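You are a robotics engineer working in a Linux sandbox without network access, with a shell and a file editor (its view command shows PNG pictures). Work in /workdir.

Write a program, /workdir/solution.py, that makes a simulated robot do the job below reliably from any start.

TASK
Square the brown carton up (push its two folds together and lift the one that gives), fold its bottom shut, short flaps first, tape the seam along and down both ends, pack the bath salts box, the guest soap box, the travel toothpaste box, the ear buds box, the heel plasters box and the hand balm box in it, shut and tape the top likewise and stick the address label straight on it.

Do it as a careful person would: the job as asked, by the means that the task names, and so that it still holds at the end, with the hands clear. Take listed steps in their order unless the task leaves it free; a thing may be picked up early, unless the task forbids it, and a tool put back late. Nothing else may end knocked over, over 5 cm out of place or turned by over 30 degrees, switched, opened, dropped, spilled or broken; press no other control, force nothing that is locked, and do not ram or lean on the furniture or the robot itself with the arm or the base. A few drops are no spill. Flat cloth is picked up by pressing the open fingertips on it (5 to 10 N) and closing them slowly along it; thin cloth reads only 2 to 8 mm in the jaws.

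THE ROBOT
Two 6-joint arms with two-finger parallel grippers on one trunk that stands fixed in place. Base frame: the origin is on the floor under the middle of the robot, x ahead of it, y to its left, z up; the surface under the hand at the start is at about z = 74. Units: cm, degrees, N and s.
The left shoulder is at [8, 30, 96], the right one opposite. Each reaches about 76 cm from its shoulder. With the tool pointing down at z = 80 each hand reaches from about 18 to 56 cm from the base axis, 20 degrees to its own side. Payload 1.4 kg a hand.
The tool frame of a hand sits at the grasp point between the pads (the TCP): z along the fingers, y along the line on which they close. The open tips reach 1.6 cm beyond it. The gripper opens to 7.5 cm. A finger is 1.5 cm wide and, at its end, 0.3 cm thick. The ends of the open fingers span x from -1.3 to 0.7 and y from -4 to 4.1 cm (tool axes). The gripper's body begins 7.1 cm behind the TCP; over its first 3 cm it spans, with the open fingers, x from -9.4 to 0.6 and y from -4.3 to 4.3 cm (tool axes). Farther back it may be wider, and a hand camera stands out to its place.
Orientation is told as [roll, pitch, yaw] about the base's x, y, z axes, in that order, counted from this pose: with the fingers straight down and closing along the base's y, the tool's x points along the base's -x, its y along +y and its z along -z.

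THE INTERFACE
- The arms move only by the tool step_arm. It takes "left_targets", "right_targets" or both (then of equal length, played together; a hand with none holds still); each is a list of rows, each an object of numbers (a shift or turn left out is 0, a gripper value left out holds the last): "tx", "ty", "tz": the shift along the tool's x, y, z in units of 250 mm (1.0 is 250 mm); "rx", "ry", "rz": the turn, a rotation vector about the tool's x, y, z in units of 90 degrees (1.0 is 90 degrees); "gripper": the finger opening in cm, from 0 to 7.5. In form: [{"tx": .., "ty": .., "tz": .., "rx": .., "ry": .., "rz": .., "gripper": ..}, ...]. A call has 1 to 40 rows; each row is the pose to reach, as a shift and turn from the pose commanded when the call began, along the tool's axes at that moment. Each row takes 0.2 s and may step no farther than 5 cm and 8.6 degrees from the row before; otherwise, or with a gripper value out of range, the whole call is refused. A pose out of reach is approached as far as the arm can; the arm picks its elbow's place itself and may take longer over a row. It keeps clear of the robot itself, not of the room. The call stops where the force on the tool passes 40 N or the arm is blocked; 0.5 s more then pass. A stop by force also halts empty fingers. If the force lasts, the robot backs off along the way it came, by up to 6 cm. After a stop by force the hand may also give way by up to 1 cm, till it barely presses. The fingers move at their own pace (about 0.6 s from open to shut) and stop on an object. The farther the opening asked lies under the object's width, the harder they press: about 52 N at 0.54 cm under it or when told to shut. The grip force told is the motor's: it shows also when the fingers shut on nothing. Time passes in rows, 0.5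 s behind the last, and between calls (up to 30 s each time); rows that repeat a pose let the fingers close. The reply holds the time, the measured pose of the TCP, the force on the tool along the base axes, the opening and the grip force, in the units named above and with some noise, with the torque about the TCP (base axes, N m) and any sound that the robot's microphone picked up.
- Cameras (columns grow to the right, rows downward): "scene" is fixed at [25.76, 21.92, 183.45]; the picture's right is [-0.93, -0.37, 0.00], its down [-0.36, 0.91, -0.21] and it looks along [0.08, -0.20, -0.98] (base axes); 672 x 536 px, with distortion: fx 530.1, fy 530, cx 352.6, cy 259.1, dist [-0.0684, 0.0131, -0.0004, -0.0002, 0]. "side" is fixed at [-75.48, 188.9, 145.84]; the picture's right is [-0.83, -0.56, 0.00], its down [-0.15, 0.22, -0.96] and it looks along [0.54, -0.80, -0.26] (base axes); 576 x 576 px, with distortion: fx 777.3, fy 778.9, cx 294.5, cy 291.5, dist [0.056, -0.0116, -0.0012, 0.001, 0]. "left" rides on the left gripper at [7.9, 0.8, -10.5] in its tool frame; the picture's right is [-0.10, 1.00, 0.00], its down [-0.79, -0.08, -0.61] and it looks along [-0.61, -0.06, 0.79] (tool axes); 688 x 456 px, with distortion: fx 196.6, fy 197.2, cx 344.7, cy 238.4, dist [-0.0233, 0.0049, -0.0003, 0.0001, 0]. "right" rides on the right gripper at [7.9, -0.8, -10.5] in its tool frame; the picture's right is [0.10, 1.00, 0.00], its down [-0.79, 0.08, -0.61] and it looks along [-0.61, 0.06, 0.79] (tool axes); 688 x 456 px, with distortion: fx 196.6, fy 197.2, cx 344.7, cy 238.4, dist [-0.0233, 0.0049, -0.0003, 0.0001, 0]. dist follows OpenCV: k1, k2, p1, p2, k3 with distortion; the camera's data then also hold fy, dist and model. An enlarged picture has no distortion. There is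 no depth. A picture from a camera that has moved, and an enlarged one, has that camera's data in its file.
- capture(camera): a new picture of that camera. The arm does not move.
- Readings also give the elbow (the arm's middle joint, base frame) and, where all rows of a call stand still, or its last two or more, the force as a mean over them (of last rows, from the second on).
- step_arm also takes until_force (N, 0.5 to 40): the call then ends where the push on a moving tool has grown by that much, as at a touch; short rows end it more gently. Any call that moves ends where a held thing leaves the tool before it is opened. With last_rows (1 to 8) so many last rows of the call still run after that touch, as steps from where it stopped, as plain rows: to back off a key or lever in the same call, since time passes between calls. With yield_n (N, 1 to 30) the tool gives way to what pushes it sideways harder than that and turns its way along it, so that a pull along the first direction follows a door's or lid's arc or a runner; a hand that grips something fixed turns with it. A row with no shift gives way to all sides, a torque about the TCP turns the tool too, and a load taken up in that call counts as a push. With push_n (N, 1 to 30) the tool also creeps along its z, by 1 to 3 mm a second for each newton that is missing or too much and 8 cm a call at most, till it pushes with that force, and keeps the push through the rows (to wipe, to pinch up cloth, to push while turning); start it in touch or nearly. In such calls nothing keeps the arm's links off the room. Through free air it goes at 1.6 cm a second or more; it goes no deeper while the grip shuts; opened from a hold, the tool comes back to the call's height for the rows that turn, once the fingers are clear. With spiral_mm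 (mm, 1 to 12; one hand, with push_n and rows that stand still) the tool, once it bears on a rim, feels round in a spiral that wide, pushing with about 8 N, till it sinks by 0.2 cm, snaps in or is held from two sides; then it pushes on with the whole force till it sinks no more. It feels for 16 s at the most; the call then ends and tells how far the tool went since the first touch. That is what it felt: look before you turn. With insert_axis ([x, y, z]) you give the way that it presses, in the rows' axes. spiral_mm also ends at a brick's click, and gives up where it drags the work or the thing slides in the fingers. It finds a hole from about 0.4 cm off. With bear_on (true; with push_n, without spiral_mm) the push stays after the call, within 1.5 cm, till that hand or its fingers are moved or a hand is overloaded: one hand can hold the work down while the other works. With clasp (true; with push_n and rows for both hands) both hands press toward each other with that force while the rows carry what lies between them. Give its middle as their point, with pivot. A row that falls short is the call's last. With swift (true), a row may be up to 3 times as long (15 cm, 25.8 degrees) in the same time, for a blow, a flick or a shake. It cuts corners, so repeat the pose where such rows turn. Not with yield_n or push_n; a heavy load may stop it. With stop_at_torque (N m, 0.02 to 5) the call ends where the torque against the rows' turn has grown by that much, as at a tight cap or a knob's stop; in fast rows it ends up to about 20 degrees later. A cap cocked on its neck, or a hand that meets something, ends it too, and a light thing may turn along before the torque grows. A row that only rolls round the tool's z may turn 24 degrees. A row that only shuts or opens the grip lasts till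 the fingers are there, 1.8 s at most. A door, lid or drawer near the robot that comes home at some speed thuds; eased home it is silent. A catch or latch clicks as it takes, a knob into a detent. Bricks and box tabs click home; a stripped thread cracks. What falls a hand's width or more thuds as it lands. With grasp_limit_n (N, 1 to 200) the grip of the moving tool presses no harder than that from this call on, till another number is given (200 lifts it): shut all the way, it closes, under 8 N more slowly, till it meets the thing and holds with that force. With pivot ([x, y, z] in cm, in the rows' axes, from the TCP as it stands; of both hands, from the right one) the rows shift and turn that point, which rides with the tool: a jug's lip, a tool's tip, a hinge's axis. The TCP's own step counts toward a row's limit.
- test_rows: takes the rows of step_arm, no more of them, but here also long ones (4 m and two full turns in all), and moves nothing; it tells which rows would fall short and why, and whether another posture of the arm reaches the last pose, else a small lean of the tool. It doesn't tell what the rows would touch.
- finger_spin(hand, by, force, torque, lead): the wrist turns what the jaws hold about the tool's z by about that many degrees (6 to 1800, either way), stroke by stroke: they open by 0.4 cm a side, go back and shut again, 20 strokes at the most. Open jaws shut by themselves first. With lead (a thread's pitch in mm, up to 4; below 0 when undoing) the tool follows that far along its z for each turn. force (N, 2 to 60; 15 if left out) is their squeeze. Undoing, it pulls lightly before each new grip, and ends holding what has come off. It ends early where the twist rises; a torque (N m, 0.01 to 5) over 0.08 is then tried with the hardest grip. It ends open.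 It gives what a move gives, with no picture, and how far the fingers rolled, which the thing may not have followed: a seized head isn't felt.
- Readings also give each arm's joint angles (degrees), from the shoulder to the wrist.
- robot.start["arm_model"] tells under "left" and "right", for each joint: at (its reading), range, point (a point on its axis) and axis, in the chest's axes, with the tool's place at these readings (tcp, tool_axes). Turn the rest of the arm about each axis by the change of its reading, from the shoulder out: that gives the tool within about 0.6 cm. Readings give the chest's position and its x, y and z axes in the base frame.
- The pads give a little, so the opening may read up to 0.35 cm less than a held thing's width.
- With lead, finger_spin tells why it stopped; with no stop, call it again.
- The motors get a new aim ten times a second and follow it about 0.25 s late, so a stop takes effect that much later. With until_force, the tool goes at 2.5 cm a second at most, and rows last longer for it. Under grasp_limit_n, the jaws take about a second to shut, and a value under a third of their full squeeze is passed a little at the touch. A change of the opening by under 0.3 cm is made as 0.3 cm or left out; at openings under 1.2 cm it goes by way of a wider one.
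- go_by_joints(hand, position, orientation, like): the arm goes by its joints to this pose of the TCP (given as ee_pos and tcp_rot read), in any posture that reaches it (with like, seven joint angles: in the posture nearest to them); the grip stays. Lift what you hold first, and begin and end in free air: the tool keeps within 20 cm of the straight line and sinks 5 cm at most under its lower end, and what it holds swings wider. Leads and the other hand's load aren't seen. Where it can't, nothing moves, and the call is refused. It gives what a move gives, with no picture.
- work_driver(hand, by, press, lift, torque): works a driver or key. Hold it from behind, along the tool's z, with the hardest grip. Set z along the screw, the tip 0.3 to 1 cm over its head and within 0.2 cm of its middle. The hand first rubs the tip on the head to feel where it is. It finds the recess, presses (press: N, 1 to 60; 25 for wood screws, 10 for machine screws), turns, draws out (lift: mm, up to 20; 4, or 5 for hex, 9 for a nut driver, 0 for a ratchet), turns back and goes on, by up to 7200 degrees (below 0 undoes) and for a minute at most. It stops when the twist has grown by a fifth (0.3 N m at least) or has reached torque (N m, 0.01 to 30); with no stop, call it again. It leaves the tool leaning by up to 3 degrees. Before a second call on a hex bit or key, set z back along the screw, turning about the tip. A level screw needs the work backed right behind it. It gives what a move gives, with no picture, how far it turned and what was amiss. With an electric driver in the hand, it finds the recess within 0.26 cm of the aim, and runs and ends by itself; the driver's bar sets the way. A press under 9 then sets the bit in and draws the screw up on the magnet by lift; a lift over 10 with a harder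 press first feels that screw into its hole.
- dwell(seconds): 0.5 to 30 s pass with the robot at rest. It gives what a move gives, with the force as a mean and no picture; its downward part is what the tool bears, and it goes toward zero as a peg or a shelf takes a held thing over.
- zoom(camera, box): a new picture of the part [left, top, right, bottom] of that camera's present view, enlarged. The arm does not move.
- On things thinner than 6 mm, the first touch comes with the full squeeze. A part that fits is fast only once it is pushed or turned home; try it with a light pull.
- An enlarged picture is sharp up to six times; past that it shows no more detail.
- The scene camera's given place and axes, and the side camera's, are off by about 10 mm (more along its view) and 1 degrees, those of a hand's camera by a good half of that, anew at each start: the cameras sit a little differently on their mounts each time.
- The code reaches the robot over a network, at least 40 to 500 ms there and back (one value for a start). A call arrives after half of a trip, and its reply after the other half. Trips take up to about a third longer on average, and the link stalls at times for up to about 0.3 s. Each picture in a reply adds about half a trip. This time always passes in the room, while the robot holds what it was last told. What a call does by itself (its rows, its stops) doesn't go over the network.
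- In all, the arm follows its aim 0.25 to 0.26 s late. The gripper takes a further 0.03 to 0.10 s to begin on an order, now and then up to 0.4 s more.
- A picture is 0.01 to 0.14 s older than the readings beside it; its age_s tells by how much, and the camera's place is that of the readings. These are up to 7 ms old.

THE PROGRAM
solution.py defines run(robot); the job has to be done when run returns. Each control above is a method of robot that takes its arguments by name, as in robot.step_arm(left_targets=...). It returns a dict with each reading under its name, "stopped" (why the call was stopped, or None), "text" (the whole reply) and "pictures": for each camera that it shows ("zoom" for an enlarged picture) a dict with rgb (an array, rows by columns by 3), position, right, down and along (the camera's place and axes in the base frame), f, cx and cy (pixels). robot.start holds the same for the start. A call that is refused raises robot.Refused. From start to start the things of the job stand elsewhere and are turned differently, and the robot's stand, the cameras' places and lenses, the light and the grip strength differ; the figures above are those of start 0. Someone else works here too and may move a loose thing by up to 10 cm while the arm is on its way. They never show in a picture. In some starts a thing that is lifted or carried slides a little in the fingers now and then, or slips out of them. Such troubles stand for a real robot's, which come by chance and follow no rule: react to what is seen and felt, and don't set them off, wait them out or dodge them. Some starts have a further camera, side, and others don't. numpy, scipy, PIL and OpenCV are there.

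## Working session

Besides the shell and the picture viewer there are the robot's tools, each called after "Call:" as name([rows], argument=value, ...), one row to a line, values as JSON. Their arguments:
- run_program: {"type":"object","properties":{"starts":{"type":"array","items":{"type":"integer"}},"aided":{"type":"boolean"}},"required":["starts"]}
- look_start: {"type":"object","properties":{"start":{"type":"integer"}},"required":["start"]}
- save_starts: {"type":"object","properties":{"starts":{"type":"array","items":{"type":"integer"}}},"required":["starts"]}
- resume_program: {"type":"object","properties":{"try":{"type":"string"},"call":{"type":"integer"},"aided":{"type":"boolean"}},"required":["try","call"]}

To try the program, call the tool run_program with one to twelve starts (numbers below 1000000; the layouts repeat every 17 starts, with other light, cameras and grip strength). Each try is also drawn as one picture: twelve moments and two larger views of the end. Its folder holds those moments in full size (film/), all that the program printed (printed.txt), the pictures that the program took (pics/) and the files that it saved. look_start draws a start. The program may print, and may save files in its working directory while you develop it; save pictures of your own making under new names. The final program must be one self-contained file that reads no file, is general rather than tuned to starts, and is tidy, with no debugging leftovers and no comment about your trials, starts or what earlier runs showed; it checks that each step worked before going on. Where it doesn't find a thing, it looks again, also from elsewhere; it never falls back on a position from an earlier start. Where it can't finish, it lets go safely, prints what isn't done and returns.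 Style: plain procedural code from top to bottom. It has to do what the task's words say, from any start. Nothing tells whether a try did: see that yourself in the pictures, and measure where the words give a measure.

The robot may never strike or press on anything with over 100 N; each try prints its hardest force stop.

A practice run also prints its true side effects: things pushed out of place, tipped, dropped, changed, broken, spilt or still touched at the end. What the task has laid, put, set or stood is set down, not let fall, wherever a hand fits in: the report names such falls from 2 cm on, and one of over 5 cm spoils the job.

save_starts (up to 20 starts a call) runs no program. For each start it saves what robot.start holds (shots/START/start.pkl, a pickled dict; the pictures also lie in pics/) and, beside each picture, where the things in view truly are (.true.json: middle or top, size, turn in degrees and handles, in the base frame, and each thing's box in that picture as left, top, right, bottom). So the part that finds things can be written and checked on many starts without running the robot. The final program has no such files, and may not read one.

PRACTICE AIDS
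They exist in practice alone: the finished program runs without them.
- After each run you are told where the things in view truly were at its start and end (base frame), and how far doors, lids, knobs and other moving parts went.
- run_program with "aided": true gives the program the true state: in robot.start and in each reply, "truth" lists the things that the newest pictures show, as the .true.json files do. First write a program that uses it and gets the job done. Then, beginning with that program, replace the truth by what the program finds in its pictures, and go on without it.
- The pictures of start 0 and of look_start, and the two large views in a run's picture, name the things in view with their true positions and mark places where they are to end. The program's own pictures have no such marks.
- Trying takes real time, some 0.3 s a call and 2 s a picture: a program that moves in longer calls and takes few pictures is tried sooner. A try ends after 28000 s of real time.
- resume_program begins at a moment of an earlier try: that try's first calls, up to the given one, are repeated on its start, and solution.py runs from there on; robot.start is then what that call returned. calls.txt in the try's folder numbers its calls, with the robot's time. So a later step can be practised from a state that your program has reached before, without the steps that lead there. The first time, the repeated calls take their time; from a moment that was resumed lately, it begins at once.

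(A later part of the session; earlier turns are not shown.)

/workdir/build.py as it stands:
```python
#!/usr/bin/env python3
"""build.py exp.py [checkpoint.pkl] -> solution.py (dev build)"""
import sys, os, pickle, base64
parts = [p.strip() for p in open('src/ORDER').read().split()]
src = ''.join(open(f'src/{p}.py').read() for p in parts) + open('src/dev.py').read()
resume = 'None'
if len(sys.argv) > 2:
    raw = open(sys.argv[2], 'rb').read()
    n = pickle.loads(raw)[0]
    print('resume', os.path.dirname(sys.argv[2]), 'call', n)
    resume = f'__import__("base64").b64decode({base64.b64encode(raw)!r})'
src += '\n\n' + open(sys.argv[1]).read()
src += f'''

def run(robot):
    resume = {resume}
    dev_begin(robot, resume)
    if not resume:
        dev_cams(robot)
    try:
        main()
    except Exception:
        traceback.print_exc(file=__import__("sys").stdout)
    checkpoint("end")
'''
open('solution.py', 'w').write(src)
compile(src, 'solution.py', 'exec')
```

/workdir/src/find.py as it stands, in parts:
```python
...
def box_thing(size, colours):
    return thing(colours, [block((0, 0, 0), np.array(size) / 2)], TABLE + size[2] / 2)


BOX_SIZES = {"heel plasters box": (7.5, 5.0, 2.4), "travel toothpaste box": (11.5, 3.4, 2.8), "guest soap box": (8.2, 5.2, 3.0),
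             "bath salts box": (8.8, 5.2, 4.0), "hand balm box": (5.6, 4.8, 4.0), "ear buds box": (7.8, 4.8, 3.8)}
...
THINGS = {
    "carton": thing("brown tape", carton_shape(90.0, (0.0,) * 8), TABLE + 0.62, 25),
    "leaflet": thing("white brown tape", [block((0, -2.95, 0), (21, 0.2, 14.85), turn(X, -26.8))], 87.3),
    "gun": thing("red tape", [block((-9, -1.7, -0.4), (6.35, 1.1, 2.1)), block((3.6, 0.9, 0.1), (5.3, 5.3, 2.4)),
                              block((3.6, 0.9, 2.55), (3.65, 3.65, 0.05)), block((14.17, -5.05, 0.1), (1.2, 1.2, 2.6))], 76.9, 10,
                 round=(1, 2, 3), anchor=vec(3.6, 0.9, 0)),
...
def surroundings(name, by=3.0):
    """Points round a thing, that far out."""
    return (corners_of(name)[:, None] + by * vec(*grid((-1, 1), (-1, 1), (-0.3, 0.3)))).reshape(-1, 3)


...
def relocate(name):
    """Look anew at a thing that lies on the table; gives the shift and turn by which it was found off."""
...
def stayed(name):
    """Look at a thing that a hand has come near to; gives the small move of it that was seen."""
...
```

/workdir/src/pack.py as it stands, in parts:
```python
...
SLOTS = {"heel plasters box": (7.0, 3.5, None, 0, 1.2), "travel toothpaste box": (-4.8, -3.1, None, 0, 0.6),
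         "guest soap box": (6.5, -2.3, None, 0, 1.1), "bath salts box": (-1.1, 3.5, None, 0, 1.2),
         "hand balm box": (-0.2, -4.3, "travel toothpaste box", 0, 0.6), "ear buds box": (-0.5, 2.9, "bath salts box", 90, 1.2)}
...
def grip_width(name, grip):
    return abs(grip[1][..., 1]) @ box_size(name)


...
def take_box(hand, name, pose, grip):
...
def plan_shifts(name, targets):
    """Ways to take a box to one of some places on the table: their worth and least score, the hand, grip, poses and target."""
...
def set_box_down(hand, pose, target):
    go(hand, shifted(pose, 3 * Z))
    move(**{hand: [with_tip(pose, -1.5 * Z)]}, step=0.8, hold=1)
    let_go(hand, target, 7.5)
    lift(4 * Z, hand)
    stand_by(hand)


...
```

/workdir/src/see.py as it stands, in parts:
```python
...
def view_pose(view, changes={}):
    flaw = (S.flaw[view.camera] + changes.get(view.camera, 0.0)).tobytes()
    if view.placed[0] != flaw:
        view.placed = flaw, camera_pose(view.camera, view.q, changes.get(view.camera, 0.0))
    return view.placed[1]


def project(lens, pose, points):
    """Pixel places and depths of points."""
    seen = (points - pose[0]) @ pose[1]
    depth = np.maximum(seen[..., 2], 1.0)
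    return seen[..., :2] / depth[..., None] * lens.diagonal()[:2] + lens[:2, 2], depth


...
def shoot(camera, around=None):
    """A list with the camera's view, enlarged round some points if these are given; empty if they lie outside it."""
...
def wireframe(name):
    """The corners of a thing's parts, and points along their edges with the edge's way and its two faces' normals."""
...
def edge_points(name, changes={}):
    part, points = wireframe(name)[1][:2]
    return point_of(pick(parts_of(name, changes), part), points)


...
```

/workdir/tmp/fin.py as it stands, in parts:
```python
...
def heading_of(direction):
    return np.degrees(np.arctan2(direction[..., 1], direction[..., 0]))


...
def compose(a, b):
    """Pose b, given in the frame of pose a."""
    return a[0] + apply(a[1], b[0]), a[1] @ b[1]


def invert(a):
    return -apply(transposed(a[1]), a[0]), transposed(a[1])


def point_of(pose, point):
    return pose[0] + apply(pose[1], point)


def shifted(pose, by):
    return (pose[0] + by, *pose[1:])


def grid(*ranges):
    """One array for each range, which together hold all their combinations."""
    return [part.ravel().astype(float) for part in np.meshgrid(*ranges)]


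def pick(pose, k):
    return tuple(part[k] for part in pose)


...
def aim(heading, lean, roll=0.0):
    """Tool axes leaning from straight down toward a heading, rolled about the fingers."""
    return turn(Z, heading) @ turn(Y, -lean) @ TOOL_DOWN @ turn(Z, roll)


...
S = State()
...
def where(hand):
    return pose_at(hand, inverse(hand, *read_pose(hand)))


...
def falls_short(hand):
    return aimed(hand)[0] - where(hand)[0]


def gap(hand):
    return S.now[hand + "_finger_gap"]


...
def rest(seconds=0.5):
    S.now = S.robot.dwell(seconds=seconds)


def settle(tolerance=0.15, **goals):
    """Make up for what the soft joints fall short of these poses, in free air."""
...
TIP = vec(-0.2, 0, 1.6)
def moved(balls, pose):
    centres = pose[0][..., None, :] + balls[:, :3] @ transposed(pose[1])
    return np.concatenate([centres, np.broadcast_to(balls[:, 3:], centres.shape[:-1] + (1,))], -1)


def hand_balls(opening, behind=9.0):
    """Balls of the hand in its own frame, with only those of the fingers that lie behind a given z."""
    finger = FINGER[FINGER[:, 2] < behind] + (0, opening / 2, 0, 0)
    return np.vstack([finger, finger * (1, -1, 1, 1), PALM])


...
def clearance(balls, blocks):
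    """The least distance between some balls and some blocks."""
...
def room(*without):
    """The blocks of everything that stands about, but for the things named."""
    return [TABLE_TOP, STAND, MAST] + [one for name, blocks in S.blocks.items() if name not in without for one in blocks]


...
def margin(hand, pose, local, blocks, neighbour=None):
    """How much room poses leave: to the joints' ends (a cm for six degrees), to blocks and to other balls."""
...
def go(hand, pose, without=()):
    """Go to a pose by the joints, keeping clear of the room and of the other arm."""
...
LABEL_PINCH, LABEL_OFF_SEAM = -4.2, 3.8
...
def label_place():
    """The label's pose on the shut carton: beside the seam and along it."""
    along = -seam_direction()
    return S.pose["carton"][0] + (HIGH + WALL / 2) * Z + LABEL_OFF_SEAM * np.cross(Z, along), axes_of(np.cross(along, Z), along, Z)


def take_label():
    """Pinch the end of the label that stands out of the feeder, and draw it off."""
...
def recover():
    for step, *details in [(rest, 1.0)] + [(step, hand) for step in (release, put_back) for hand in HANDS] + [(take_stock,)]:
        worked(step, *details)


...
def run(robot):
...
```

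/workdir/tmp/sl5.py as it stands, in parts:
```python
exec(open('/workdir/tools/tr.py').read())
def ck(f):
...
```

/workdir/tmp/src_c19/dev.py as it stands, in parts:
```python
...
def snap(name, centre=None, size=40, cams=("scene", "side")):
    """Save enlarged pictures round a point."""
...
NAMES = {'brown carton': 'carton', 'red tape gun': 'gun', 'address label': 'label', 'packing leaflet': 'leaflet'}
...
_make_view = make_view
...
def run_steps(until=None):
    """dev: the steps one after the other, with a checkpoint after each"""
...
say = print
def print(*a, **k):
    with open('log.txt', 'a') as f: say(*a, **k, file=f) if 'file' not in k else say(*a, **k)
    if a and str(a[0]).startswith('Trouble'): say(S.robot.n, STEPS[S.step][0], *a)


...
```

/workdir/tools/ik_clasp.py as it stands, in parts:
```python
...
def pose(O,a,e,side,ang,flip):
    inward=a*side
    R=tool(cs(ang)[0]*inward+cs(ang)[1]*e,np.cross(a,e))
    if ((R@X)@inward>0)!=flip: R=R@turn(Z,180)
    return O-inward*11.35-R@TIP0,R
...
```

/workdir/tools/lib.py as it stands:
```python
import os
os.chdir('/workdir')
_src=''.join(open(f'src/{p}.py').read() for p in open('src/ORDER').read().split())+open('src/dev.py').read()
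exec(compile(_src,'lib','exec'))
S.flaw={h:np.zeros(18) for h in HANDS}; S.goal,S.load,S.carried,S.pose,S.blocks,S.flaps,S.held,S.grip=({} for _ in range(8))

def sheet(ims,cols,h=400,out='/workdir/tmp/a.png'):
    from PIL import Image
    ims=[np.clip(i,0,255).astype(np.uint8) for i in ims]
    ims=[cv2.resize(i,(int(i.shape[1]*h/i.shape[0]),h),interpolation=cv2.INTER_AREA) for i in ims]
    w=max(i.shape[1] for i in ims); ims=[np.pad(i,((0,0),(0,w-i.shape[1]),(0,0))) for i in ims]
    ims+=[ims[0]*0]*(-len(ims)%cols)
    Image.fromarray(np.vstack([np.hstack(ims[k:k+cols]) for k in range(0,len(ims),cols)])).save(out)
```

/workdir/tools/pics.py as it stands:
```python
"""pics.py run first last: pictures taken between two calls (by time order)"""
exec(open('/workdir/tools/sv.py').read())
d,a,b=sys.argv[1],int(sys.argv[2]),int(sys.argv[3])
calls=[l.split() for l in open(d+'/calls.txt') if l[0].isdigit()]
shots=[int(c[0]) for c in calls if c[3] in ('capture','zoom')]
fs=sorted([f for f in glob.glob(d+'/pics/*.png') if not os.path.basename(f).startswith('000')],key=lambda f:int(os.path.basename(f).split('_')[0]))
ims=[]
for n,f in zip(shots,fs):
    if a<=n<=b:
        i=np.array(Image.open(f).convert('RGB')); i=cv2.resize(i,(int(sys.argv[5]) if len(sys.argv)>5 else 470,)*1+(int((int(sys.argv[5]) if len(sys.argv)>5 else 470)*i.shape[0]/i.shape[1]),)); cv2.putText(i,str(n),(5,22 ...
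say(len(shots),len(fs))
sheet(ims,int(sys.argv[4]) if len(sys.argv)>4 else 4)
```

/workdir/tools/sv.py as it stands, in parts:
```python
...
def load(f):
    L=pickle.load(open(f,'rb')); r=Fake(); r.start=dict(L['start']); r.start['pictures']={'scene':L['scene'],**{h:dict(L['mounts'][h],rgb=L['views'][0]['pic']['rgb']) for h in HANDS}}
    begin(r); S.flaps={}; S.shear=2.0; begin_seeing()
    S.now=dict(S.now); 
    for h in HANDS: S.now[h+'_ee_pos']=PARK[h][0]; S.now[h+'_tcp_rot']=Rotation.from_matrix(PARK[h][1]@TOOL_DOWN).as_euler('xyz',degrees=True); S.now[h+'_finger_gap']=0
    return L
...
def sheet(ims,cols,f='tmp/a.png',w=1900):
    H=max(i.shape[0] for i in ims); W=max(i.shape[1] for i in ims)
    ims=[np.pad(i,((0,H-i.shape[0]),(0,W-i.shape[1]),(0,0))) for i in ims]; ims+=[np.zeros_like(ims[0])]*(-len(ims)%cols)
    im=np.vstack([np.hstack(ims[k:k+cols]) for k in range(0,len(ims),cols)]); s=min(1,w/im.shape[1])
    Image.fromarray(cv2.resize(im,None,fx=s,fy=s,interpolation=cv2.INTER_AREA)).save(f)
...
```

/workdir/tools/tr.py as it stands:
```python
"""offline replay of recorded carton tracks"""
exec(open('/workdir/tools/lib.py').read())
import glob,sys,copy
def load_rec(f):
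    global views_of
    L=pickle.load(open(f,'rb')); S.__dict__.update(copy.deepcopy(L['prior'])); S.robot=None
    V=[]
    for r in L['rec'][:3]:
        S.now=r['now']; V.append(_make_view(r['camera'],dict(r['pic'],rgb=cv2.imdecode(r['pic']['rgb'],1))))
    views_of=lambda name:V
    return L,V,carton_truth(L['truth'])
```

```bash
cd /workdir && export OMP_NUM_THREADS=1 && cat > tools/hand.py <<'EOF'
exec(open('/workdir/tools/tr.py').read())
def load_hand(f):
    global views_of
    L=pickle.load(open(f,'rb')); S.__dict__.update(copy.deepcopy(L['prior'])); S.robot=None
    name=S.held[L['hand']]; V=[]
    t={NAMES.get(k,k):t for k,t in L['truth'].items()}.get(name)
    if name in BOX_SIZES:
        size=SIZES0[name]
        if t and t.get('tilt',0)>60 and name.startswith('travel'): size=(11.5,2.8,3.4)
        BOX_SIZES[name],THINGS[name]=size,box_thing(size,THINGS[name].colours); wireframe.cache_clear()
    for r in L['rec'][:3]:
        S.now=r['now']; V.append(_make_view(r['camera'],dict(r['pic'],rgb=cv2.imdecode(r['pic']['rgb'],1))))
    views_of=lambda name:V
    return L,V,name,t
SIZES0=dict(BOX_SIZES)
def draw(v,name,pose,col=(255,0,0)):
    S.pose[name]=pose; im=np.clip(v.rgb,0,255).astype(np.uint8).copy()
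    px=project(v.lens,view_pose(v),edge_points(name))[0]
    for p in px: cv2.circle(im,tuple(map(int,p)),3,col,-1)
    del S.pose[name]; return im
EOF
cat > tmp/h1.py <<'EOF'
exec(open('/workdir/tools/hand.py').read())
ims=[]
for f in ['runs/122_start105/rec_0649_hand.pkl','runs/122_start106/rec_0665_hand.pkl','runs/122_start107/rec_0419_hand.pkl']:
    L,V,name,t=load_hand(f); h=L['hand']
    say(name,t['centre'],t['yaw'],t.get('tilt'),gap(h),[v.camera for v in V], S.grip[h][0].round(1))
    ims+=[draw(v,name,compose(where(h),invert(S.grip[h]))) for v in V]
sheet(ims,3,300)
EOF
python3 tmp/h1.py
```

```text
ear buds box [41.7, -13.5, 95.4] -158.0 54 4.67 ['scene', 'right'] [-3.2  0.   1.9]
guest soap box [43.4, -16.0, 98.0] -72.0 19 5.21 ['scene', 'right'] [-1.7  0.   1.5]
gun [53.3, -5.0, 117.8] -19.0 92 2.15 ['scene', 'right'] [-6.  -1.7 -0.6]
```

View /workdir/tmp/a.png

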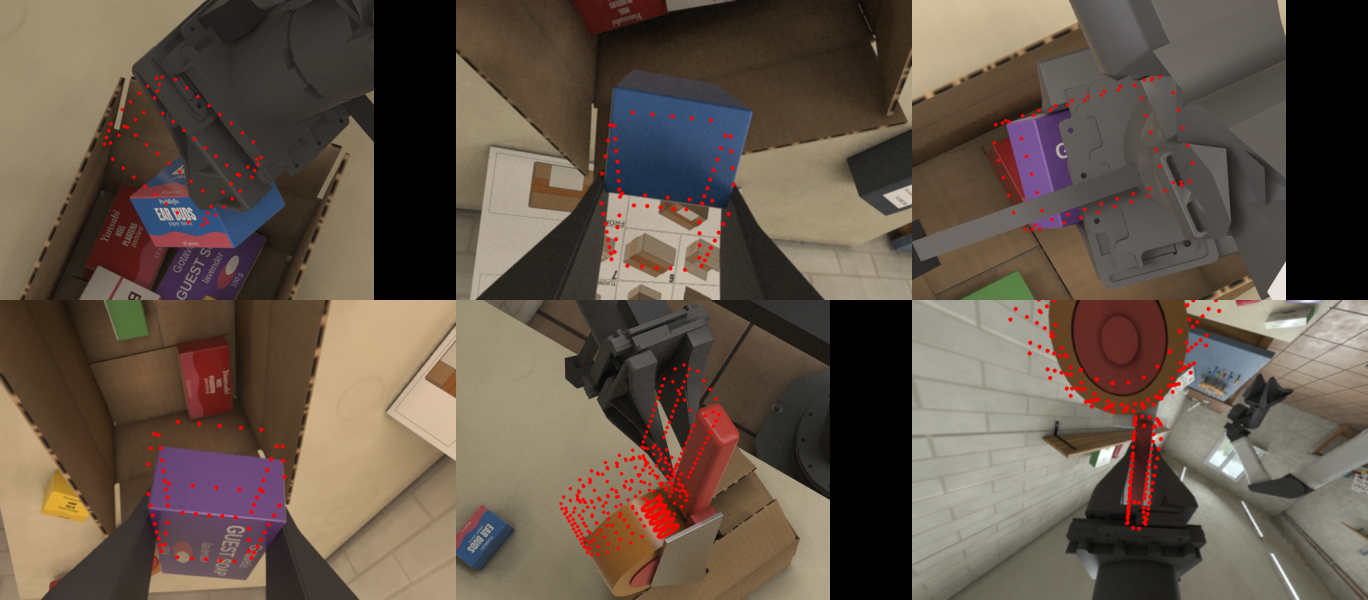

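```bash
cd /workdir && ls; grep -rhoE "BOX_SQUEEZE = [-0-9., ]+|grasp_limit_n=[0-9]+" exp tmp/src_* tmp/*.py 2>/dev/null | sort | uniq -c; ls -t exp | head -8 | tr '\n' ' '; for s in 106 105 103; do grep -h "^[0-9]* gap" runs/122_start$s/log.txt | sed 's/^[0-9]* gap//' | tr '\n' ';'; echo; done; python3 tools/pics.py runs/122_start118 858 875 4 340
```

```text
build.py
exp
final.py
log.txt
old
pics
runs
shots
solution.py
src
start0
tmp
tools
      5 BOX_SQUEEZE = -4.5, 1.2, 14
      2 BOX_SQUEEZE = -4.5, 14
      1 grasp_limit_n=10
     15 grasp_limit_n=200
t4.py sl.py nop.py dr.py t3.py t2.py t1.py g2.py  5.5 5.6 [0.2 0.  0.3]; 3.3 3.4 [-0.1  0.3 -0.2]; 4.7 4.8 [ 0.2 -0.1  0.3]; 4.9 5.0 [0.1 0.1 0.2]; 4.9 5.0 [0.  0.1 0.3]; 4.9 5.0 [0.1 0.1 0.3]; 3.3 3.4 [0.1 0.1 0.1]; 3.3 3.4 [0.1 0.1 0.4]; 2.7 2.8 [0.2 0.1 0.2]; 2.7 2.8 [0.1 0.1 0.2]; 5.2 5.2 [ 0.1 -0.3  0.8]; 5.2 5.2 [ 0.2 -0.   0.3]; 5.2 5.2 [0.6 0.3 0.8]; 5.2 5.2 [0.5 0.3 1. ]; 5.2 5.2 [0.6 0.3 0.9]; 5.2 5.2 [0.6 0.2 1. ];
 3.3 3.4 [0.1 0.1 0.3]; 5.1 4.8 [-0.  -0.1  0.2]; 4.9 5.0 [0.2 0.1 0.4]; 3.3 3.4 [0.3 0.1 0.2]; 3.3 3.4 [0.  0.1 0.2]; 5.2 5.2 [ 0.   0.  -0.1]; 5.2 5.2 [-0.1 -0.   0.2]; 5.1 5.2 [0.1 0.  0.1]; 5.1 5.2 [0.  0.  0.3]; 5.5 5.6 [ 0.2 -0.1  0.3]; 4.7 4.8 [-0.1 -0.   0.1];
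 4.9 5.0 [0.  0.1 0.1]; 4.7 4.8 [-0. -0.  0.]; 4.7 4.8 [ 0.1 -0.2  0.2]; 4.9 5.0 [ 0.1 -0.   0.2]; 4.9 5.0 [-0.   0.1  0. ]; 3.3 3.4 [0.2 0.  0.5]; 3.3 3.4 [0.1 0.  0.2]; 5.2 5.2 [ 0.2 -0.1  0.2]; 5.2 5.2 [-0.1  0.1  0.1]; 5.1 5.2 [ 0.2 -0.1  0.3]; 5.1 5.2 [0.  0.1 0.3]; 4.7 4.8 [ 0.2 -0.   0.4]; 4.7 4.8 [0.1 0.  0.1]; 5.5 5.6 [-0.   0.1  0.5]; 4.7 4.8 [0.1 0.  0.1];
310 310
```

View /workdir/tmp/a.png

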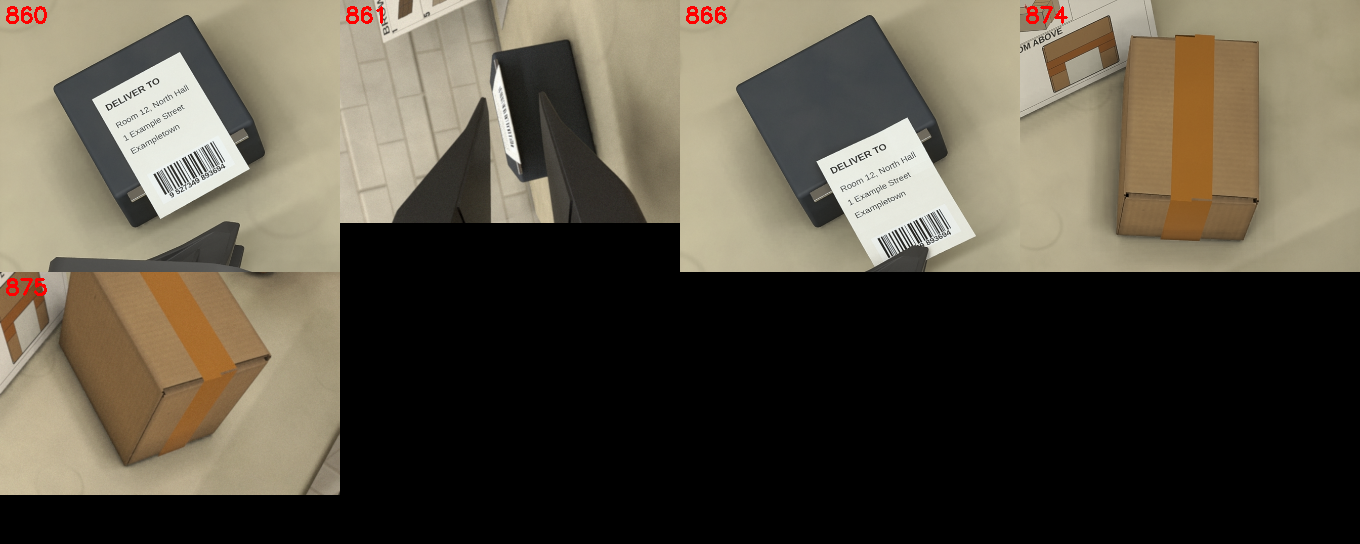

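```bash
cd /workdir && export OMP_NUM_THREADS=1 && cat > tmp/lb2.py <<'EOF'
exec(open('/workdir/tools/tr.py').read())
class Done(Exception): pass
def sim(run):
    global move,fingers,settle,relocate,stayed,quality_of,shoot,reset_aim,dbg
    n,d=pickle.load(open(run+'/ck_19.pkl','rb')); S.__dict__.update(d); S.robot=None
    log=[]
    def move(left=None,right=None,**k):
        if left: S.goal['left']=left[-1]; log.append(left)
    fingers=settle=relocate=stayed=shoot=reset_aim=lambda *a,**k:None
    quality_of=lambda *a:0
    dbg=lambda *a:log.append(a)
    lab=S.pose['label']
    take_label()
    S.now=dict(S.now,left_finger_gap=0.03)
    pose = compose(shifted(label_place(), 1.3 * Z), S.grip["left"])
    go("left", shifted(pose, 6 * Z))
    P=log[-1]; cl=[float(clearance(moved(S.carried['left'],p),S.blocks['leaflet'])) for p in P]
    up=[compose(p,invert(S.grip['left']))[1][2,2] for p in P]
    say(run[-3:],lab[0].round(0),round(heading_of(lab[1][:,0])),np.round(log[0][1:],1),'n',len(P),'min leaflet',round(min(cl),1),'at',int(np.argmin(cl)),compose(P[np.argmin(cl)],invert(S.grip['left']))[0].round(1),'min up',round(min(up),2),'leaflet',S.pose['leaflet'][0].round(0))
for r in sorted(glob.glob('runs/122_*')):
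    if os.path.exists(r+'/ck_19.pkl'): sim(r)
EOF
python3 tmp/lb2.py; python3 -c "
from PIL import Image; import glob
f=sorted(glob.glob('runs/122_start118/film/*')); print(f[-3:])
i=Image.open([x for x in f if 'scene' in x][-1] if any('scene' in x for x in f) else f[-1]); i.thumbnail((700,560)); i.save('tmp/a.png')"
```

```text
103 [62. 41. 82.] -101 [  2.   0.  78. -90.] n 21 min leaflet 99.0 at 0 [50.3 41.4 89.4] min up 1.0 leaflet [88. -5. 87.]
104 [65. 18. 82.] -81 [ 1.7 -5.  78.  90. ] n 8 min leaflet 99.0 at 0 [52.5 13.4 89.6] min up 1.0 leaflet [ 84. -15.  87.]
109 [55. 42. 82.] -100 [  2.9  -5.   78.  -90. ] n 22 min leaflet 10.7 at 12 [55.8 18.4 88.5] min up 0.99 leaflet [81.  1. 87.]
110 [63. 26. 82.] -65 [ 1.5  0.  78.  90. ] n 10 min leaflet 99.0 at 0 [51.9 18.2 89.4] min up 1.0 leaflet [ 88. -12.  87.]
113 [50. 35. 82.] -89 [ -0.4 -25.   66.  -90. ] n 19 min leaflet 99.0 at 0 [38.5 34.2 89.5] min up 1.0 leaflet [77.  9. 87.]
114 [61. 38. 82.] -89 [  1.8  -5.   72.  -90. ] n 16 min leaflet 99.0 at 0 [49.7 35.8 89.5] min up 1.0 leaflet [89.  0. 87.]
115 [67. 26. 82.] -119 [  2.6   0.   78.  -90. ] n 17 min leaflet 99.0 at 0 [56.4 29.9 89.4] min up 1.0 leaflet [ 86. -16.  87.]
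116 [71. 28. 82.] -103 [  1.9   0.   78.  -90. ] n 14 min leaflet 99.0 at 0 [59.3 28.6 89.6] min up 1.0 leaflet [88. -5. 87.]
118 [45. 44. 82.] -85 [ -1. -40.  78. -90.] n 56 min leaflet 3.0 at 49 [ 65.9   7.9 105. ] min up 0.91 leaflet [72.  3. 87.]
['runs/122_start118/film/09_1945s.png', 'runs/122_start118/film/10_2124s.png', 'runs/122_start118/film/11_2134s.png']
```

View /workdir/tmp/a.png

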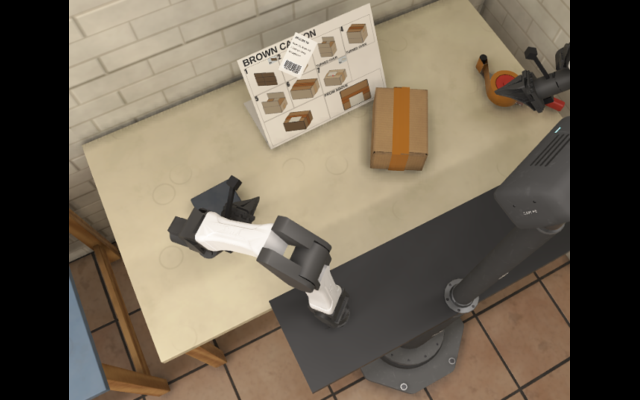

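```bash
cd /workdir && cat > exp/q1.py <<'EOF'
def main():
    global BOX_SQUEEZE
    run_steps(1)
    key = int(S.pose['label'][0][0] * 7 + S.pose['label'][0][1] * 3)
    forces = np.roll([20, 25, 30, 36, 45, 70], key % 6)
    out = []
    for name, BOX_SQUEEZE in zip(SLOTS, map(float, forces)):
        try:
            relocate(name)
            plans = plan_shifts(name, [(S.pose[name], 0)])
            if not plans or max(plans, key=lambda p: p[0])[1] < 0: continue
            hand, grip, taking, setting, target = max(plans, key=lambda plan: plan[0])[2:]
            take_box(hand, name, taking, grip); rest(1.0)
            out.append(f"{name[:6]} {BOX_SQUEEZE:.0f} F{S.now[hand + '_grip_force']:.0f} gap{gap(hand) - grip_width(name, grip):.2f}")
            set_box_down(hand, setting, target)
        except Exception as e:
            out.append(f'{name[:6]} {BOX_SQUEEZE} {e}'); recover()
    say(' | '.join(out))
    relocate("label")
    slant, lean, roll = grid(range(-60, 61, 5), (66, 72, 78), (90, -90))
    R = aim(90 + slant, lean, roll)
    grips, pose = (LABEL_PINCH * Y - R @ TIP, R), S.pose["label"]
    draws = [((1, 1), (3, 4), (4, 9)), ((2, 0.5), (5, 2), (6, 8)), ((0, 2), (0, 5), (0, 10))][key % 3]
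    stages = [pose, shifted(pose, -5 * pose[1][:, 1] + Z)]
    margins = np.minimum.reduce([margin("left", compose(stage, grips), hand_balls(3.0, -1.0), room("label")) for stage in stages[:2]])
    k = np.argmax(np.minimum(margins, 1.5) - abs(slant) / 60 + lean / 60)
    grip = pick(grips, k)
    fingers(left=3.0)
    go("left", shifted(compose(pose, grip), -5 * pose[1][:, 1]))
    stayed("label")
    pose = S.pose["label"]
    move([compose(pose, grip)], step=0.8, hold=1)
    settle(left=compose(pose, grip))
    fingers(6, left=0)
    say('label', margins[k].round(1), slant[k], draws)
    for back, up in draws:
        at = shifted(pose, -back * pose[1][:, 1] + up * Z)
        move([compose(at, grip)], step=0.6); rest()
        shoot('scene', surroundings('label')); t = S.robot.truth.get('address label')
        say(back, up, t and (point_of(invert(at), np.array(t['centre'])).round(1), t.get('tilt')), falls_short('left').round(1))
    snap('lab', at[0], 30, ('scene', 'side', 'left'))
EOF
python3 build.py exp/q1.py
```

```text
(no output)
```

Call:
run_program(starts=[118,113,106,109,110], aided=true)

```text
start 118: the program ran to its end; ended at 362 s after 181 calls; force stops 0; side effects: parcel plasters broken; parcel paste broken; parcel label is still touched; picture: runs/123_start118/film.png
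truly, at the start (base frame, cm): brown carton middle [36.6, 10.4, 74.2], turned -105.0 degrees; bath salts box middle [34.6, 58.5, 76.0], turned 52.0 degrees; brown carton inside top [32.3, 11.6, 81.8], turned -105.0 degrees; guest soap box middle [25.4, 31.3, 75.5], turned -176.0 degrees; travel toothpaste box middle [51.7, 30.1, 75.4], turned -143.0 degrees; ear buds box middle [52.4, -9.7, 75.9], turned -122.0 degrees; heel plasters box middle [28.2, 44.5, 75.2], turned -124.0 degrees; hand balm box middle [24.6, -22.5, 76.0], turned 33.0 degrees; address label middle [44.9, 44.3, 81.5], turned -85.0 degrees; brown carton back bottom flap middle [24.1, -1.7, 75.1], turned to 0.0 degrees (shut 90.0, open 0.0); brown carton front bottom flap middle [28.0, 12.8, 74.2], turned to 0.0 degrees (shut 90.0, open 0.0); brown carton back wall middle [32.7, -4.0, 75.1], turned to 178.0 degrees (shut 90.0, open 0.0); brown carton left bottom flap middle [29.3, 16.0, 74.8], turned to 0.0 degrees (shut 90.0, open 0.0); label feeder middle [47.5, 44.5, 77.7], turned -85.0 degrees; brown carton left wall middle [37.5, 13.8, 74.8], turned to 2.0 degrees (shut 90.0, open 0.0); brown carton back top flap middle [41.2, -6.3, 75.1], turned to 0.0 degrees (shut 90.0, open 0.0)
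truly, at the end (base frame, cm): brown carton middle [36.6, 10.4, 74.2], turned -105.0 degrees; bath salts box middle [33.8, 57.9, 76.0], turned 52.0 degrees; brown carton inside top [32.3, 11.6, 81.8], turned -105.0 degrees; guest soap box middle [25.5, 31.2, 75.5], turned -175.0 degrees; travel toothpaste box middle [51.2, 30.1, 75.4], turned -143.0 degrees; ear buds box middle [52.0, -10.0, 75.9], turned -122.0 degrees; heel plasters box middle [27.8, 44.3, 75.2], turned -126.0 degrees; hand balm box middle [24.1, -22.6, 76.0], turned 32.0 degrees; address label middle [44.2, 44.0, 89.0], turned -87.0 degrees; label feeder middle [47.5, 44.5, 77.7], turned -85.0 degrees; red tape gun middle [42.8, -36.1, 76.9], turned 8.0 degrees; brown carton left bottom flap middle [29.3, 16.0, 74.8], turned to 0.0 degrees (shut 90.0, open 0.0); brown carton left wall middle [37.5, 13.8, 74.8], turned to 2.0 degrees (shut 90.0, open 0.0); brown carton right top flap middle [39.9, -9.6, 74.4], turned to -0.0 degrees (shut 90.0, open 0.0); brown carton left top flap middle [45.7, 11.6, 74.8], turned to 0.0 degrees (shut 90.0, open 0.0); brown carton right wall middle [31.7, -7.4, 74.4], turned to 2.0 degrees (shut 90.0, open 0.0)
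truly, parts that move: brown carton back bottom flap turns from 90 (shut) to 0 (open) degrees: 0 at the start, 0 to 0 on the way, 0 at the end; brown carton front bottom flap turns from 90 (shut) to 0 (open) degrees: 0 at the start, 0 to 0 on the way, 0 at the end; brown carton back wall turns from 90 (shut) to 0 (open) degrees: 178 at the start, 178 to 178 on the way, 178 at the end; brown carton left bottom flap turns from 90 (shut) to 0 (open) degrees: 0 at the start, 0 to 0 on the way, 0 at the end; brown carton left wall turns from 90 (shut) to 0 (open) degrees: 2 at the start, 2 to 2 on the way, 2 at the end; brown carton back top flap turns from 90 (shut) to 0 (open) degrees: 0 at the start, 0 to 0 on the way, 0 at the end; brown carton front top flap turns from 90 (shut) to 0 (open) degrees: 0 at the start, 0 to 0 on the way, 0 at the end; brown carton left top flap turns from 90 (shut) to 0 (open) degrees: 0 at the start, 0 to 0 on the way, 0 at the end
ALL DONE
heel p 45 F35 gap-0.52 | travel 70 F46 gap-0.74 | guest  20 F17 gap-0.02 | bath s 25 F21 gap-0.09 | hand b 30 F26 gap-0.14 | ear bu 36 F30 gap-0.32
label 1.2 -15.0 ((0, 2), (0, 5), (0, 10))
0 2 (array([ 0.2,  0.3, -0.5]), 14) [-0.2 -0.1 -0.1]
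0 5 (array([ 0.1, -0.2, -2.1]), 30) [-0.1  0.   0.2]
0 10 (array([ 0.2, -0.6, -2.5]), 38) [-0.   0.1 -0. ]

start 113: the program ran to its end; ended at 431 s after 181 calls; force stops 0; side effects: parcel plasters broken; parcel label is still touched; picture: runs/123_start113/film.png
truly, at the start (base frame, cm): brown carton middle [35.5, 11.6, 74.2], turned -84.0 degrees; bath salts box middle [33.5, 51.9, 76.0], turned 146.0 degrees; brown carton inside top [31.0, 11.1, 81.8], turned -84.0 degrees; guest soap box middle [32.4, 29.2, 75.5], turned 80.0 degrees; travel toothpaste box middle [34.2, 39.9, 75.4], turned 15.0 degrees; ear buds box middle [57.7, 4.2, 75.9], turned -167.0 degrees; heel plasters box middle [56.2, 21.4, 75.2], turned 22.0 degrees; hand balm box middle [26.8, -19.7, 76.0], turned 92.0 degrees; address label middle [50.1, 34.9, 81.5], turned -89.0 degrees; brown carton back bottom flap middle [28.3, -4.3, 75.1], turned to 0.0 degrees (shut 90.0, open 0.0); brown carton back wall middle [37.2, -3.3, 75.1], turned to 178.0 degrees (shut 90.0, open 0.0); brown carton front bottom flap middle [26.6, 10.6, 74.2], turned to 0.0 degrees (shut 90.0, open 0.0); brown carton left bottom flap middle [26.6, 14.1, 74.8], turned to 0.0 degrees (shut 90.0, open 0.0); brown carton left wall middle [35.1, 15.1, 74.8], turned to 2.0 degrees (shut 90.0, open 0.0); brown carton back top flap middle [46.0, -2.3, 75.1], turned to 0.0 degrees (shut 90.0, open 0.0); brown carton front top flap middle [44.3, 12.6, 74.2], turned to 0.0 degrees (shut 90.0, open 0.0)
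truly, at the end (base frame, cm): brown carton middle [35.5, 11.6, 74.2], turned -84.0 degrees; bath salts box middle [32.7, 53.0, 76.0], turned 144.0 degrees; brown carton inside top [31.0, 11.1, 81.8], turned -84.0 degrees; guest soap box middle [37.2, 32.2, 75.5], turned 79.0 degrees; travel toothpaste box middle [33.5, 39.9, 75.4], turned 15.0 degrees; ear buds box middle [57.0, 4.5, 75.9], turned -168.0 degrees; heel plasters box middle [55.6, 21.4, 75.2], turned 21.0 degrees; hand balm box middle [26.5, -19.1, 76.0], turned 93.0 degrees; address label middle [43.1, 35.0, 87.1], turned -93.0 degrees; label feeder middle [52.7, 35.0, 77.7], turned -89.0 degrees; red tape gun middle [44.6, -35.9, 76.9], turned 21.0 degrees; brown carton left top flap middle [43.5, 16.0, 74.8], turned to 0.0 degrees (shut 90.0, open 0.0); brown carton left wall middle [35.1, 15.1, 74.8], turned to 2.0 degrees (shut 90.0, open 0.0); brown carton front top flap middle [44.3, 12.6, 74.2], turned to 0.0 degrees (shut 90.0, open 0.0); brown carton left bottom flap middle [26.6, 14.1, 74.8], turned to 0.0 degrees (shut 90.0, open 0.0); brown carton front bottom flap middle [26.6, 10.6, 74.2], turned to 0.0 degrees (shut 90.0, open 0.0)
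truly, parts that move: brown carton back bottom flap turns from 90 (shut) to 0 (open) degrees: 0 at the start, 0 to 0 on the way, 0 at the end; brown carton back wall turns from 90 (shut) to 0 (open) degrees: 178 at the start, 178 to 178 on the way, 178 at the end; brown carton front bottom flap turns from 90 (shut) to 0 (open) degrees: 0 at the start, 0 to 0 on the way, 0 at the end; brown carton left bottom flap turns from 90 (shut) to 0 (open) degrees: 0 at the start, 0 to 0 on the way, 0 at the end; brown carton left wall turns from 90 (shut) to 0 (open) degrees: 2 at the start, 2 to 2 on the way, 2 at the end; brown carton back top flap turns from 90 (shut) to 0 (open) degrees: 0 at the start, 0 to 0 on the way, 0 at the end; brown carton front top flap turns from 90 (shut) to 0 (open) degrees: 0 at the start, 0 to 0 on the way, 0 at the end; brown carton left top flap turns from 90 (shut) to 0 (open) degrees: 0 at the start, 0 to 0 on the way, 0 at the end
ALL DONE
heel p 70 F48 gap-0.88 | travel 20 F16 gap-0.09 | guest  25.0 the guest soap box has moved | bath s 30 F27 gap-0.11 | hand b 36 F32 gap-0.15 | ear bu 45 F35 gap-0.39
label 2.1 -20.0 ((2, 0.5), (5, 2), (6, 8))
2 0.5 (array([ 0.9, -0.5,  0.3]), 19) [ 0.1  0.1 -0. ]
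5 2 (array([ 0.6, -0.3, -0.5]), 14) [ 0.1 -0.1  0.2]
6 8 (array([ 0.2, -1.1, -2.4]), 38) [ 0.1 -0.2  0.1]

start 106: the program ran to its end; ended at 378 s after 161 calls; force stops 0; side effects: parcel balm broken; parcel label is still touched; picture: runs/123_start106/film.png
truly, at the start (base frame, cm): brown carton middle [41.7, 0.3, 74.2], turned -63.0 degrees; bath salts box middle [36.9, 39.8, 76.0], turned -112.0 degrees; brown carton inside top [37.7, -1.7, 81.8], turned -63.0 degrees; guest soap box middle [38.3, 29.3, 75.5], turned 3.0 degrees; travel toothpaste box middle [63.6, 15.8, 75.4], turned 111.0 degrees; ear buds box middle [60.9, -27.8, 75.9], turned -164.0 degrees; heel plasters box middle [52.5, 19.9, 75.2], turned 0.0 degrees; hand balm box middle [34.5, -29.7, 76.0], turned -136.0 degrees; address label middle [60.7, 33.7, 81.5], turned -106.0 degrees; brown carton left bottom flap middle [32.5, -0.3, 74.8], turned to 0.0 degrees (shut 90.0, open 0.0); brown carton front bottom flap middle [33.7, -3.7, 74.2], turned to 0.0 degrees (shut 90.0, open 0.0); brown carton left top flap middle [47.7, 7.3, 74.8], turned to 0.0 degrees (shut 90.0, open 0.0); brown carton left wall middle [40.1, 3.5, 74.8], turned to 2.0 degrees (shut 90.0, open 0.0); brown carton back bottom flap middle [40.5, -17.1, 75.1], turned to 0.0 degrees (shut 90.0, open 0.0); brown carton front top flap middle [49.6, 4.3, 74.2], turned to 0.0 degrees (shut 90.0, open 0.0); brown carton right bottom flap middle [42.4, -20.0, 74.4], turned to -0.0 degrees (shut 90.0, open 0.0)
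truly, at the end (base frame, cm): bath salts box middle [35.9, 39.4, 76.0], turned -113.0 degrees; brown carton inside top [37.7, -1.7, 81.8], turned -63.0 degrees; guest soap box middle [38.5, 29.4, 75.5], turned 3.0 degrees; travel toothpaste box middle [63.6, 15.8, 75.4], turned 111.0 degrees; ear buds box middle [61.3, -28.5, 75.9], turned -164.0 degrees; heel plasters box middle [52.1, 20.0, 75.2], turned 1.0 degrees; hand balm box middle [34.6, -29.6, 76.0], turned -136.0 degrees; address label middle [60.0, 33.6, 89.2], turned -106.0 degrees; label feeder middle [63.2, 33.0, 77.7], turned -106.0 degrees; red tape gun middle [50.1, -44.5, 76.9], turned 0.0 degrees; brown carton right bottom flap middle [42.4, -20.0, 74.4], turned to -0.0 degrees (shut 90.0, open 0.0); brown carton back bottom flap middle [40.5, -17.1, 75.1], turned to 0.0 degrees (shut 90.0, open 0.0); brown carton left top flap middle [47.7, 7.3, 74.8], turned to 0.0 degrees (shut 90.0, open 0.0); brown carton right wall middle [50.0, -16.2, 74.4], turned to 2.0 degrees (shut 90.0, open 0.0); brown carton back wall middle [48.4, -13.1, 75.1], turned to 178.0 degrees (shut 90.0, open 0.0); brown carton front top flap middle [49.6, 4.3, 74.2], turned to 0.0 degrees (shut 90.0, open 0.0)
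truly, parts that move: brown carton left bottom flap turns from 90 (shut) to 0 (open) degrees: 0 at the start, 0 to 0 on the way, 0 at the end; brown carton front bottom flap turns from 90 (shut) to 0 (open) degrees: 0 at the start, 0 to 0 on the way, 0 at the end; brown carton left top flap turns from 90 (shut) to 0 (open) degrees: 0 at the start, 0 to 0 on the way, 0 at the end; brown carton left wall turns from 90 (shut) to 0 (open) degrees: 2 at the start, 2 to 2 on the way, 2 at the end; brown carton back bottom flap turns from 90 (shut) to 0 (open) degrees: 0 at the start, 0 to 0 on the way, 0 at the end; brown carton front top flap turns from 90 (shut) to 0 (open) degrees: 0 at the start, 0 to 0 on the way, 0 at the end; brown carton right bottom flap turns from 90 (shut) to 0 (open) degrees: -0 at the start, -0 to -0 on the way, -0 at the end; brown carton back wall turns from 90 (shut) to 0 (open) degrees: 178 at the start, 178 to 178 on the way, 178 at the end
ALL DONE
heel p 25 F21 gap-0.17 | guest  36 F33 gap-0.03 | bath s 45 F39 gap-0.16 | hand b 70.0 the fingers missed the hand balm box | ear bu 20 F16 gap-0.15
label 1.7 0.0 ((0, 2), (0, 5), (0, 10))
0 2 (array([ 0.2, -0.4, -1. ]), 14) [0.1 0.1 0.5]
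0 5 (array([ 0.1, -0.7, -2.3]), 28) [-0.   0.1  0.4]
0 10 (array([ 0.3, -0.8, -2.3]), 29) [0.1 0.1 0.3]

start 109: the program ran to its end; ended at 316 s after 162 calls; force stops 0; side effects: parcel plasters broken; parcel label is still touched; picture: runs/123_start109/film.png
truly, at the start (base frame, cm): brown carton middle [38.1, 9.2, 74.2], turned -78.0 degrees; bath salts box middle [40.6, 51.7, 76.0], turned -42.0 degrees; brown carton inside top [33.7, 8.3, 81.8], turned -78.0 degrees; guest soap box middle [27.6, 51.5, 75.5], turned -87.0 degrees; travel toothpaste box middle [55.1, 23.8, 75.4], turned -69.0 degrees; ear buds box middle [63.3, -14.5, 75.9], turned 100.0 degrees; heel plasters box middle [32.1, 32.9, 75.2], turned 76.0 degrees; hand balm box middle [45.9, -24.6, 76.0], turned 106.0 degrees; address label middle [55.3, 41.4, 81.5], turned -101.0 degrees; red tape gun middle [46.8, -38.3, 76.9], turned -5.0 degrees; brown carton left bottom flap middle [29.0, 10.9, 74.8], turned to 0.0 degrees (shut 90.0, open 0.0); brown carton left wall middle [37.4, 12.7, 74.8], turned to 2.0 degrees (shut 90.0, open 0.0); brown carton front bottom flap middle [29.4, 7.4, 74.2], turned to 0.0 degrees (shut 90.0, open 0.0); brown carton left top flap middle [45.7, 14.4, 74.8], turned to 0.0 degrees (shut 90.0, open 0.0); brown carton front top flap middle [46.8, 11.1, 74.2], turned to 0.0 degrees (shut 90.0, open 0.0); brown carton right bottom flap middle [33.6, -10.6, 74.4], turned to -0.0 degrees (shut 90.0, open 0.0)
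truly, at the end (base frame, cm): brown carton middle [38.1, 9.2, 74.2], turned -78.0 degrees; bath salts box middle [40.6, 51.7, 76.0], turned -42.0 degrees; brown carton inside top [33.7, 8.3, 81.8], turned -78.0 degrees; guest soap box middle [27.2, 51.4, 75.5], turned -85.0 degrees; travel toothpaste box middle [54.8, 23.9, 75.4], turned -68.0 degrees; ear buds box middle [63.3, -14.5, 75.9], turned 100.0 degrees; heel plasters box middle [32.5, 32.7, 75.2], turned 77.0 degrees; hand balm box middle [45.4, -24.5, 76.0], turned 107.0 degrees; address label middle [48.9, 42.4, 87.6], turned -101.0 degrees; label feeder middle [57.8, 40.9, 77.7], turned -101.0 degrees; red tape gun middle [46.8, -38.3, 76.9], turned -5.0 degrees; brown carton left top flap middle [45.7, 14.4, 74.8], turned to 0.0 degrees (shut 90.0, open 0.0); brown carton left wall middle [37.4, 12.7, 74.8], turned to 2.0 degrees (shut 90.0, open 0.0); brown carton right bottom flap middle [33.6, -10.6, 74.4], turned to -0.0 degrees (shut 90.0, open 0.0); brown carton front top flap middle [46.8, 11.1, 74.2], turned to 0.0 degrees (shut 90.0, open 0.0); brown carton right wall middle [41.9, -8.9, 74.4], turned to 2.0 degrees (shut 90.0, open 0.0)
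truly, parts that move: brown carton left bottom flap turns from 90 (shut) to 0 (open) degrees: 0 at the start, 0 to 0 on the way, 0 at the end; brown carton left wall turns from 90 (shut) to 0 (open) degrees: 2 at the start, 2 to 2 on the way, 2 at the end; brown carton front bottom flap turns from 90 (shut) to 0 (open) degrees: 0 at the start, 0 to 0 on the way, 0 at the end; brown carton left top flap turns from 90 (shut) to 0 (open) degrees: 0 at the start, 0 to 0 on the way, 0 at the end; brown carton front top flap turns from 90 (shut) to 0 (open) degrees: 0 at the start, 0 to 0 on the way, 0 at the end; brown carton right bottom flap turns from 90 (shut) to 0 (open) degrees: -0 at the start, -0 to -0 on the way, -0 at the end; brown carton back bottom flap turns from 90 (shut) to 0 (open) degrees: 0 at the start, 0 to 0 on the way, 0 at the end; brown carton back wall turns from 90 (shut) to 0 (open) degrees: 178 at the start, 178 to 178 on the way, 178 at the end
ALL DONE
heel p 70.0 the fingers missed the heel plasters box | travel 20 F16 gap-0.11 | guest  25 F22 gap-0.03 | hand b 36 F30 gap-0.18
label 2.8 0.0 ((2, 0.5), (5, 2), (6, 8))
2 0.5 (array([0.7, 0.2, 0. ]), 3) [0.1 0.1 0.2]
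5 2 (array([ 0.7,  0.1, -0.8]), 14) [0.1 0.2 0.3]
6 8 (array([ 0.6, -0.2, -1.9]), 28) [-0.   0.1  0.2]

start 110: the program ran to its end; ended at 382 s after 163 calls; force stops 0; side effects: parcel label is still touched; picture: runs/123_start110/film.png
truly, at the start (base frame, cm): brown carton middle [49.9, -10.3, 74.2], turned -87.0 degrees; bath salts box middle [37.7, 11.4, 76.0], turned 80.0 degrees; brown carton inside top [45.4, -10.5, 81.8], turned -87.0 degrees; guest soap box middle [50.4, 34.3, 75.5], turned -117.0 degrees; travel toothpaste box middle [64.3, 13.2, 75.4], turned 22.0 degrees; ear buds box middle [68.9, -38.0, 75.9], turned 48.0 degrees; heel plasters box middle [69.1, -12.6, 75.2], turned -173.0 degrees; hand balm box middle [50.2, -40.0, 76.0], turned 30.0 degrees; address label middle [62.8, 25.8, 81.5], turned -65.0 degrees; brown carton front bottom flap middle [41.0, -10.8, 74.2], turned to 0.0 degrees (shut 90.0, open 0.0); brown carton left bottom flap middle [41.2, -7.2, 74.8], turned to 0.0 degrees (shut 90.0, open 0.0); brown carton back bottom flap middle [41.8, -25.7, 75.1], turned to 0.0 degrees (shut 90.0, open 0.0); brown carton right bottom flap middle [42.4, -29.2, 74.4], turned to -0.0 degrees (shut 90.0, open 0.0); brown carton left wall middle [49.7, -6.8, 74.8], turned to 2.0 degrees (shut 90.0, open 0.0); brown carton back wall middle [50.7, -25.3, 75.1], turned to 178.0 degrees (shut 90.0, open 0.0); brown carton right wall middle [50.9, -28.8, 74.4], turned to 2.0 degrees (shut 90.0, open 0.0)
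truly, at the end (base frame, cm): brown carton middle [49.9, -10.3, 74.2], turned -87.0 degrees; bath salts box middle [37.0, 11.9, 76.0], turned 80.0 degrees; brown carton inside top [45.4, -10.5, 81.8], turned -87.0 degrees; guest soap box middle [50.1, 34.5, 75.5], turned -117.0 degrees; travel toothpaste box middle [64.0, 13.3, 75.4], turned 21.0 degrees; ear buds box middle [68.9, -38.0, 75.9], turned 48.0 degrees; heel plasters box middle [68.4, -12.5, 75.2], turned -173.0 degrees; hand balm box middle [50.0, -40.0, 76.0], turned 29.0 degrees; address label middle [58.5, 24.5, 88.2], turned -64.0 degrees; label feeder middle [65.1, 26.9, 77.7], turned -65.0 degrees; brown carton right bottom flap middle [42.4, -29.2, 74.4], turned to -0.0 degrees (shut 90.0, open 0.0); brown carton back bottom flap middle [41.8, -25.7, 75.1], turned to 0.0 degrees (shut 90.0, open 0.0); brown carton right wall middle [50.9, -28.8, 74.4], turned to 2.0 degrees (shut 90.0, open 0.0); brown carton back wall middle [50.7, -25.3, 75.1], turned to 178.0 degrees (shut 90.0, open 0.0); brown carton left top flap middle [58.2, -6.3, 74.8], turned to 0.0 degrees (shut 90.0, open 0.0); brown carton left wall middle [49.7, -6.8, 74.8], turned to 2.0 degrees (shut 90.0, open 0.0)
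truly, parts that move: brown carton front bottom flap turns from 90 (shut) to 0 (open) degrees: 0 at the start, 0 to 0 on the way, 0 at the end; brown carton left bottom flap turns from 90 (shut) to 0 (open) degrees: 0 at the start, 0 to 0 on the way, 0 at the end; brown carton back bottom flap turns from 90 (shut) to 0 (open) degrees: 0 at the start, 0 to 0 on the way, 0 at the end; brown carton right bottom flap turns from 90 (shut) to 0 (open) degrees: -0 at the start, -0 to -0 on the way, -0 at the end; brown carton left wall turns from 90 (shut) to 0 (open) degrees: 2 at the start, 2 to 2 on the way, 2 at the end; brown carton back wall turns from 90 (shut) to 0 (open) degrees: 178 at the start, 178 to 178 on the way, 178 at the end; brown carton right wall turns from 90 (shut) to 0 (open) degrees: 2 at the start, 2 to 2 on the way, 2 at the end; brown carton left top flap turns from 90 (shut) to 0 (open) degrees: 0 at the start, 0 to 0 on the way, 0 at the end
ALL DONE
heel p 36 F28 gap-0.32 | travel 45 F40 gap-0.20 | guest  70 F51 gap-0.05 | bath s 20 F18 gap-0.09 | hand b 25 F20 gap-0.10
label 3.8 0.0 ((1, 1), (3, 4), (4, 9))
1 1 (array([-0.5, -0.1, -0.4]), 4) [ 0.1 -0.1  0.4]
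3 4 (array([-0.6, -0.5, -2. ]), 24) [ 0.1 -0.1  0.5]
4 9 (array([-0.6, -0.6, -2.3]), 28) [ 0.1 -0.2  0.4]
```

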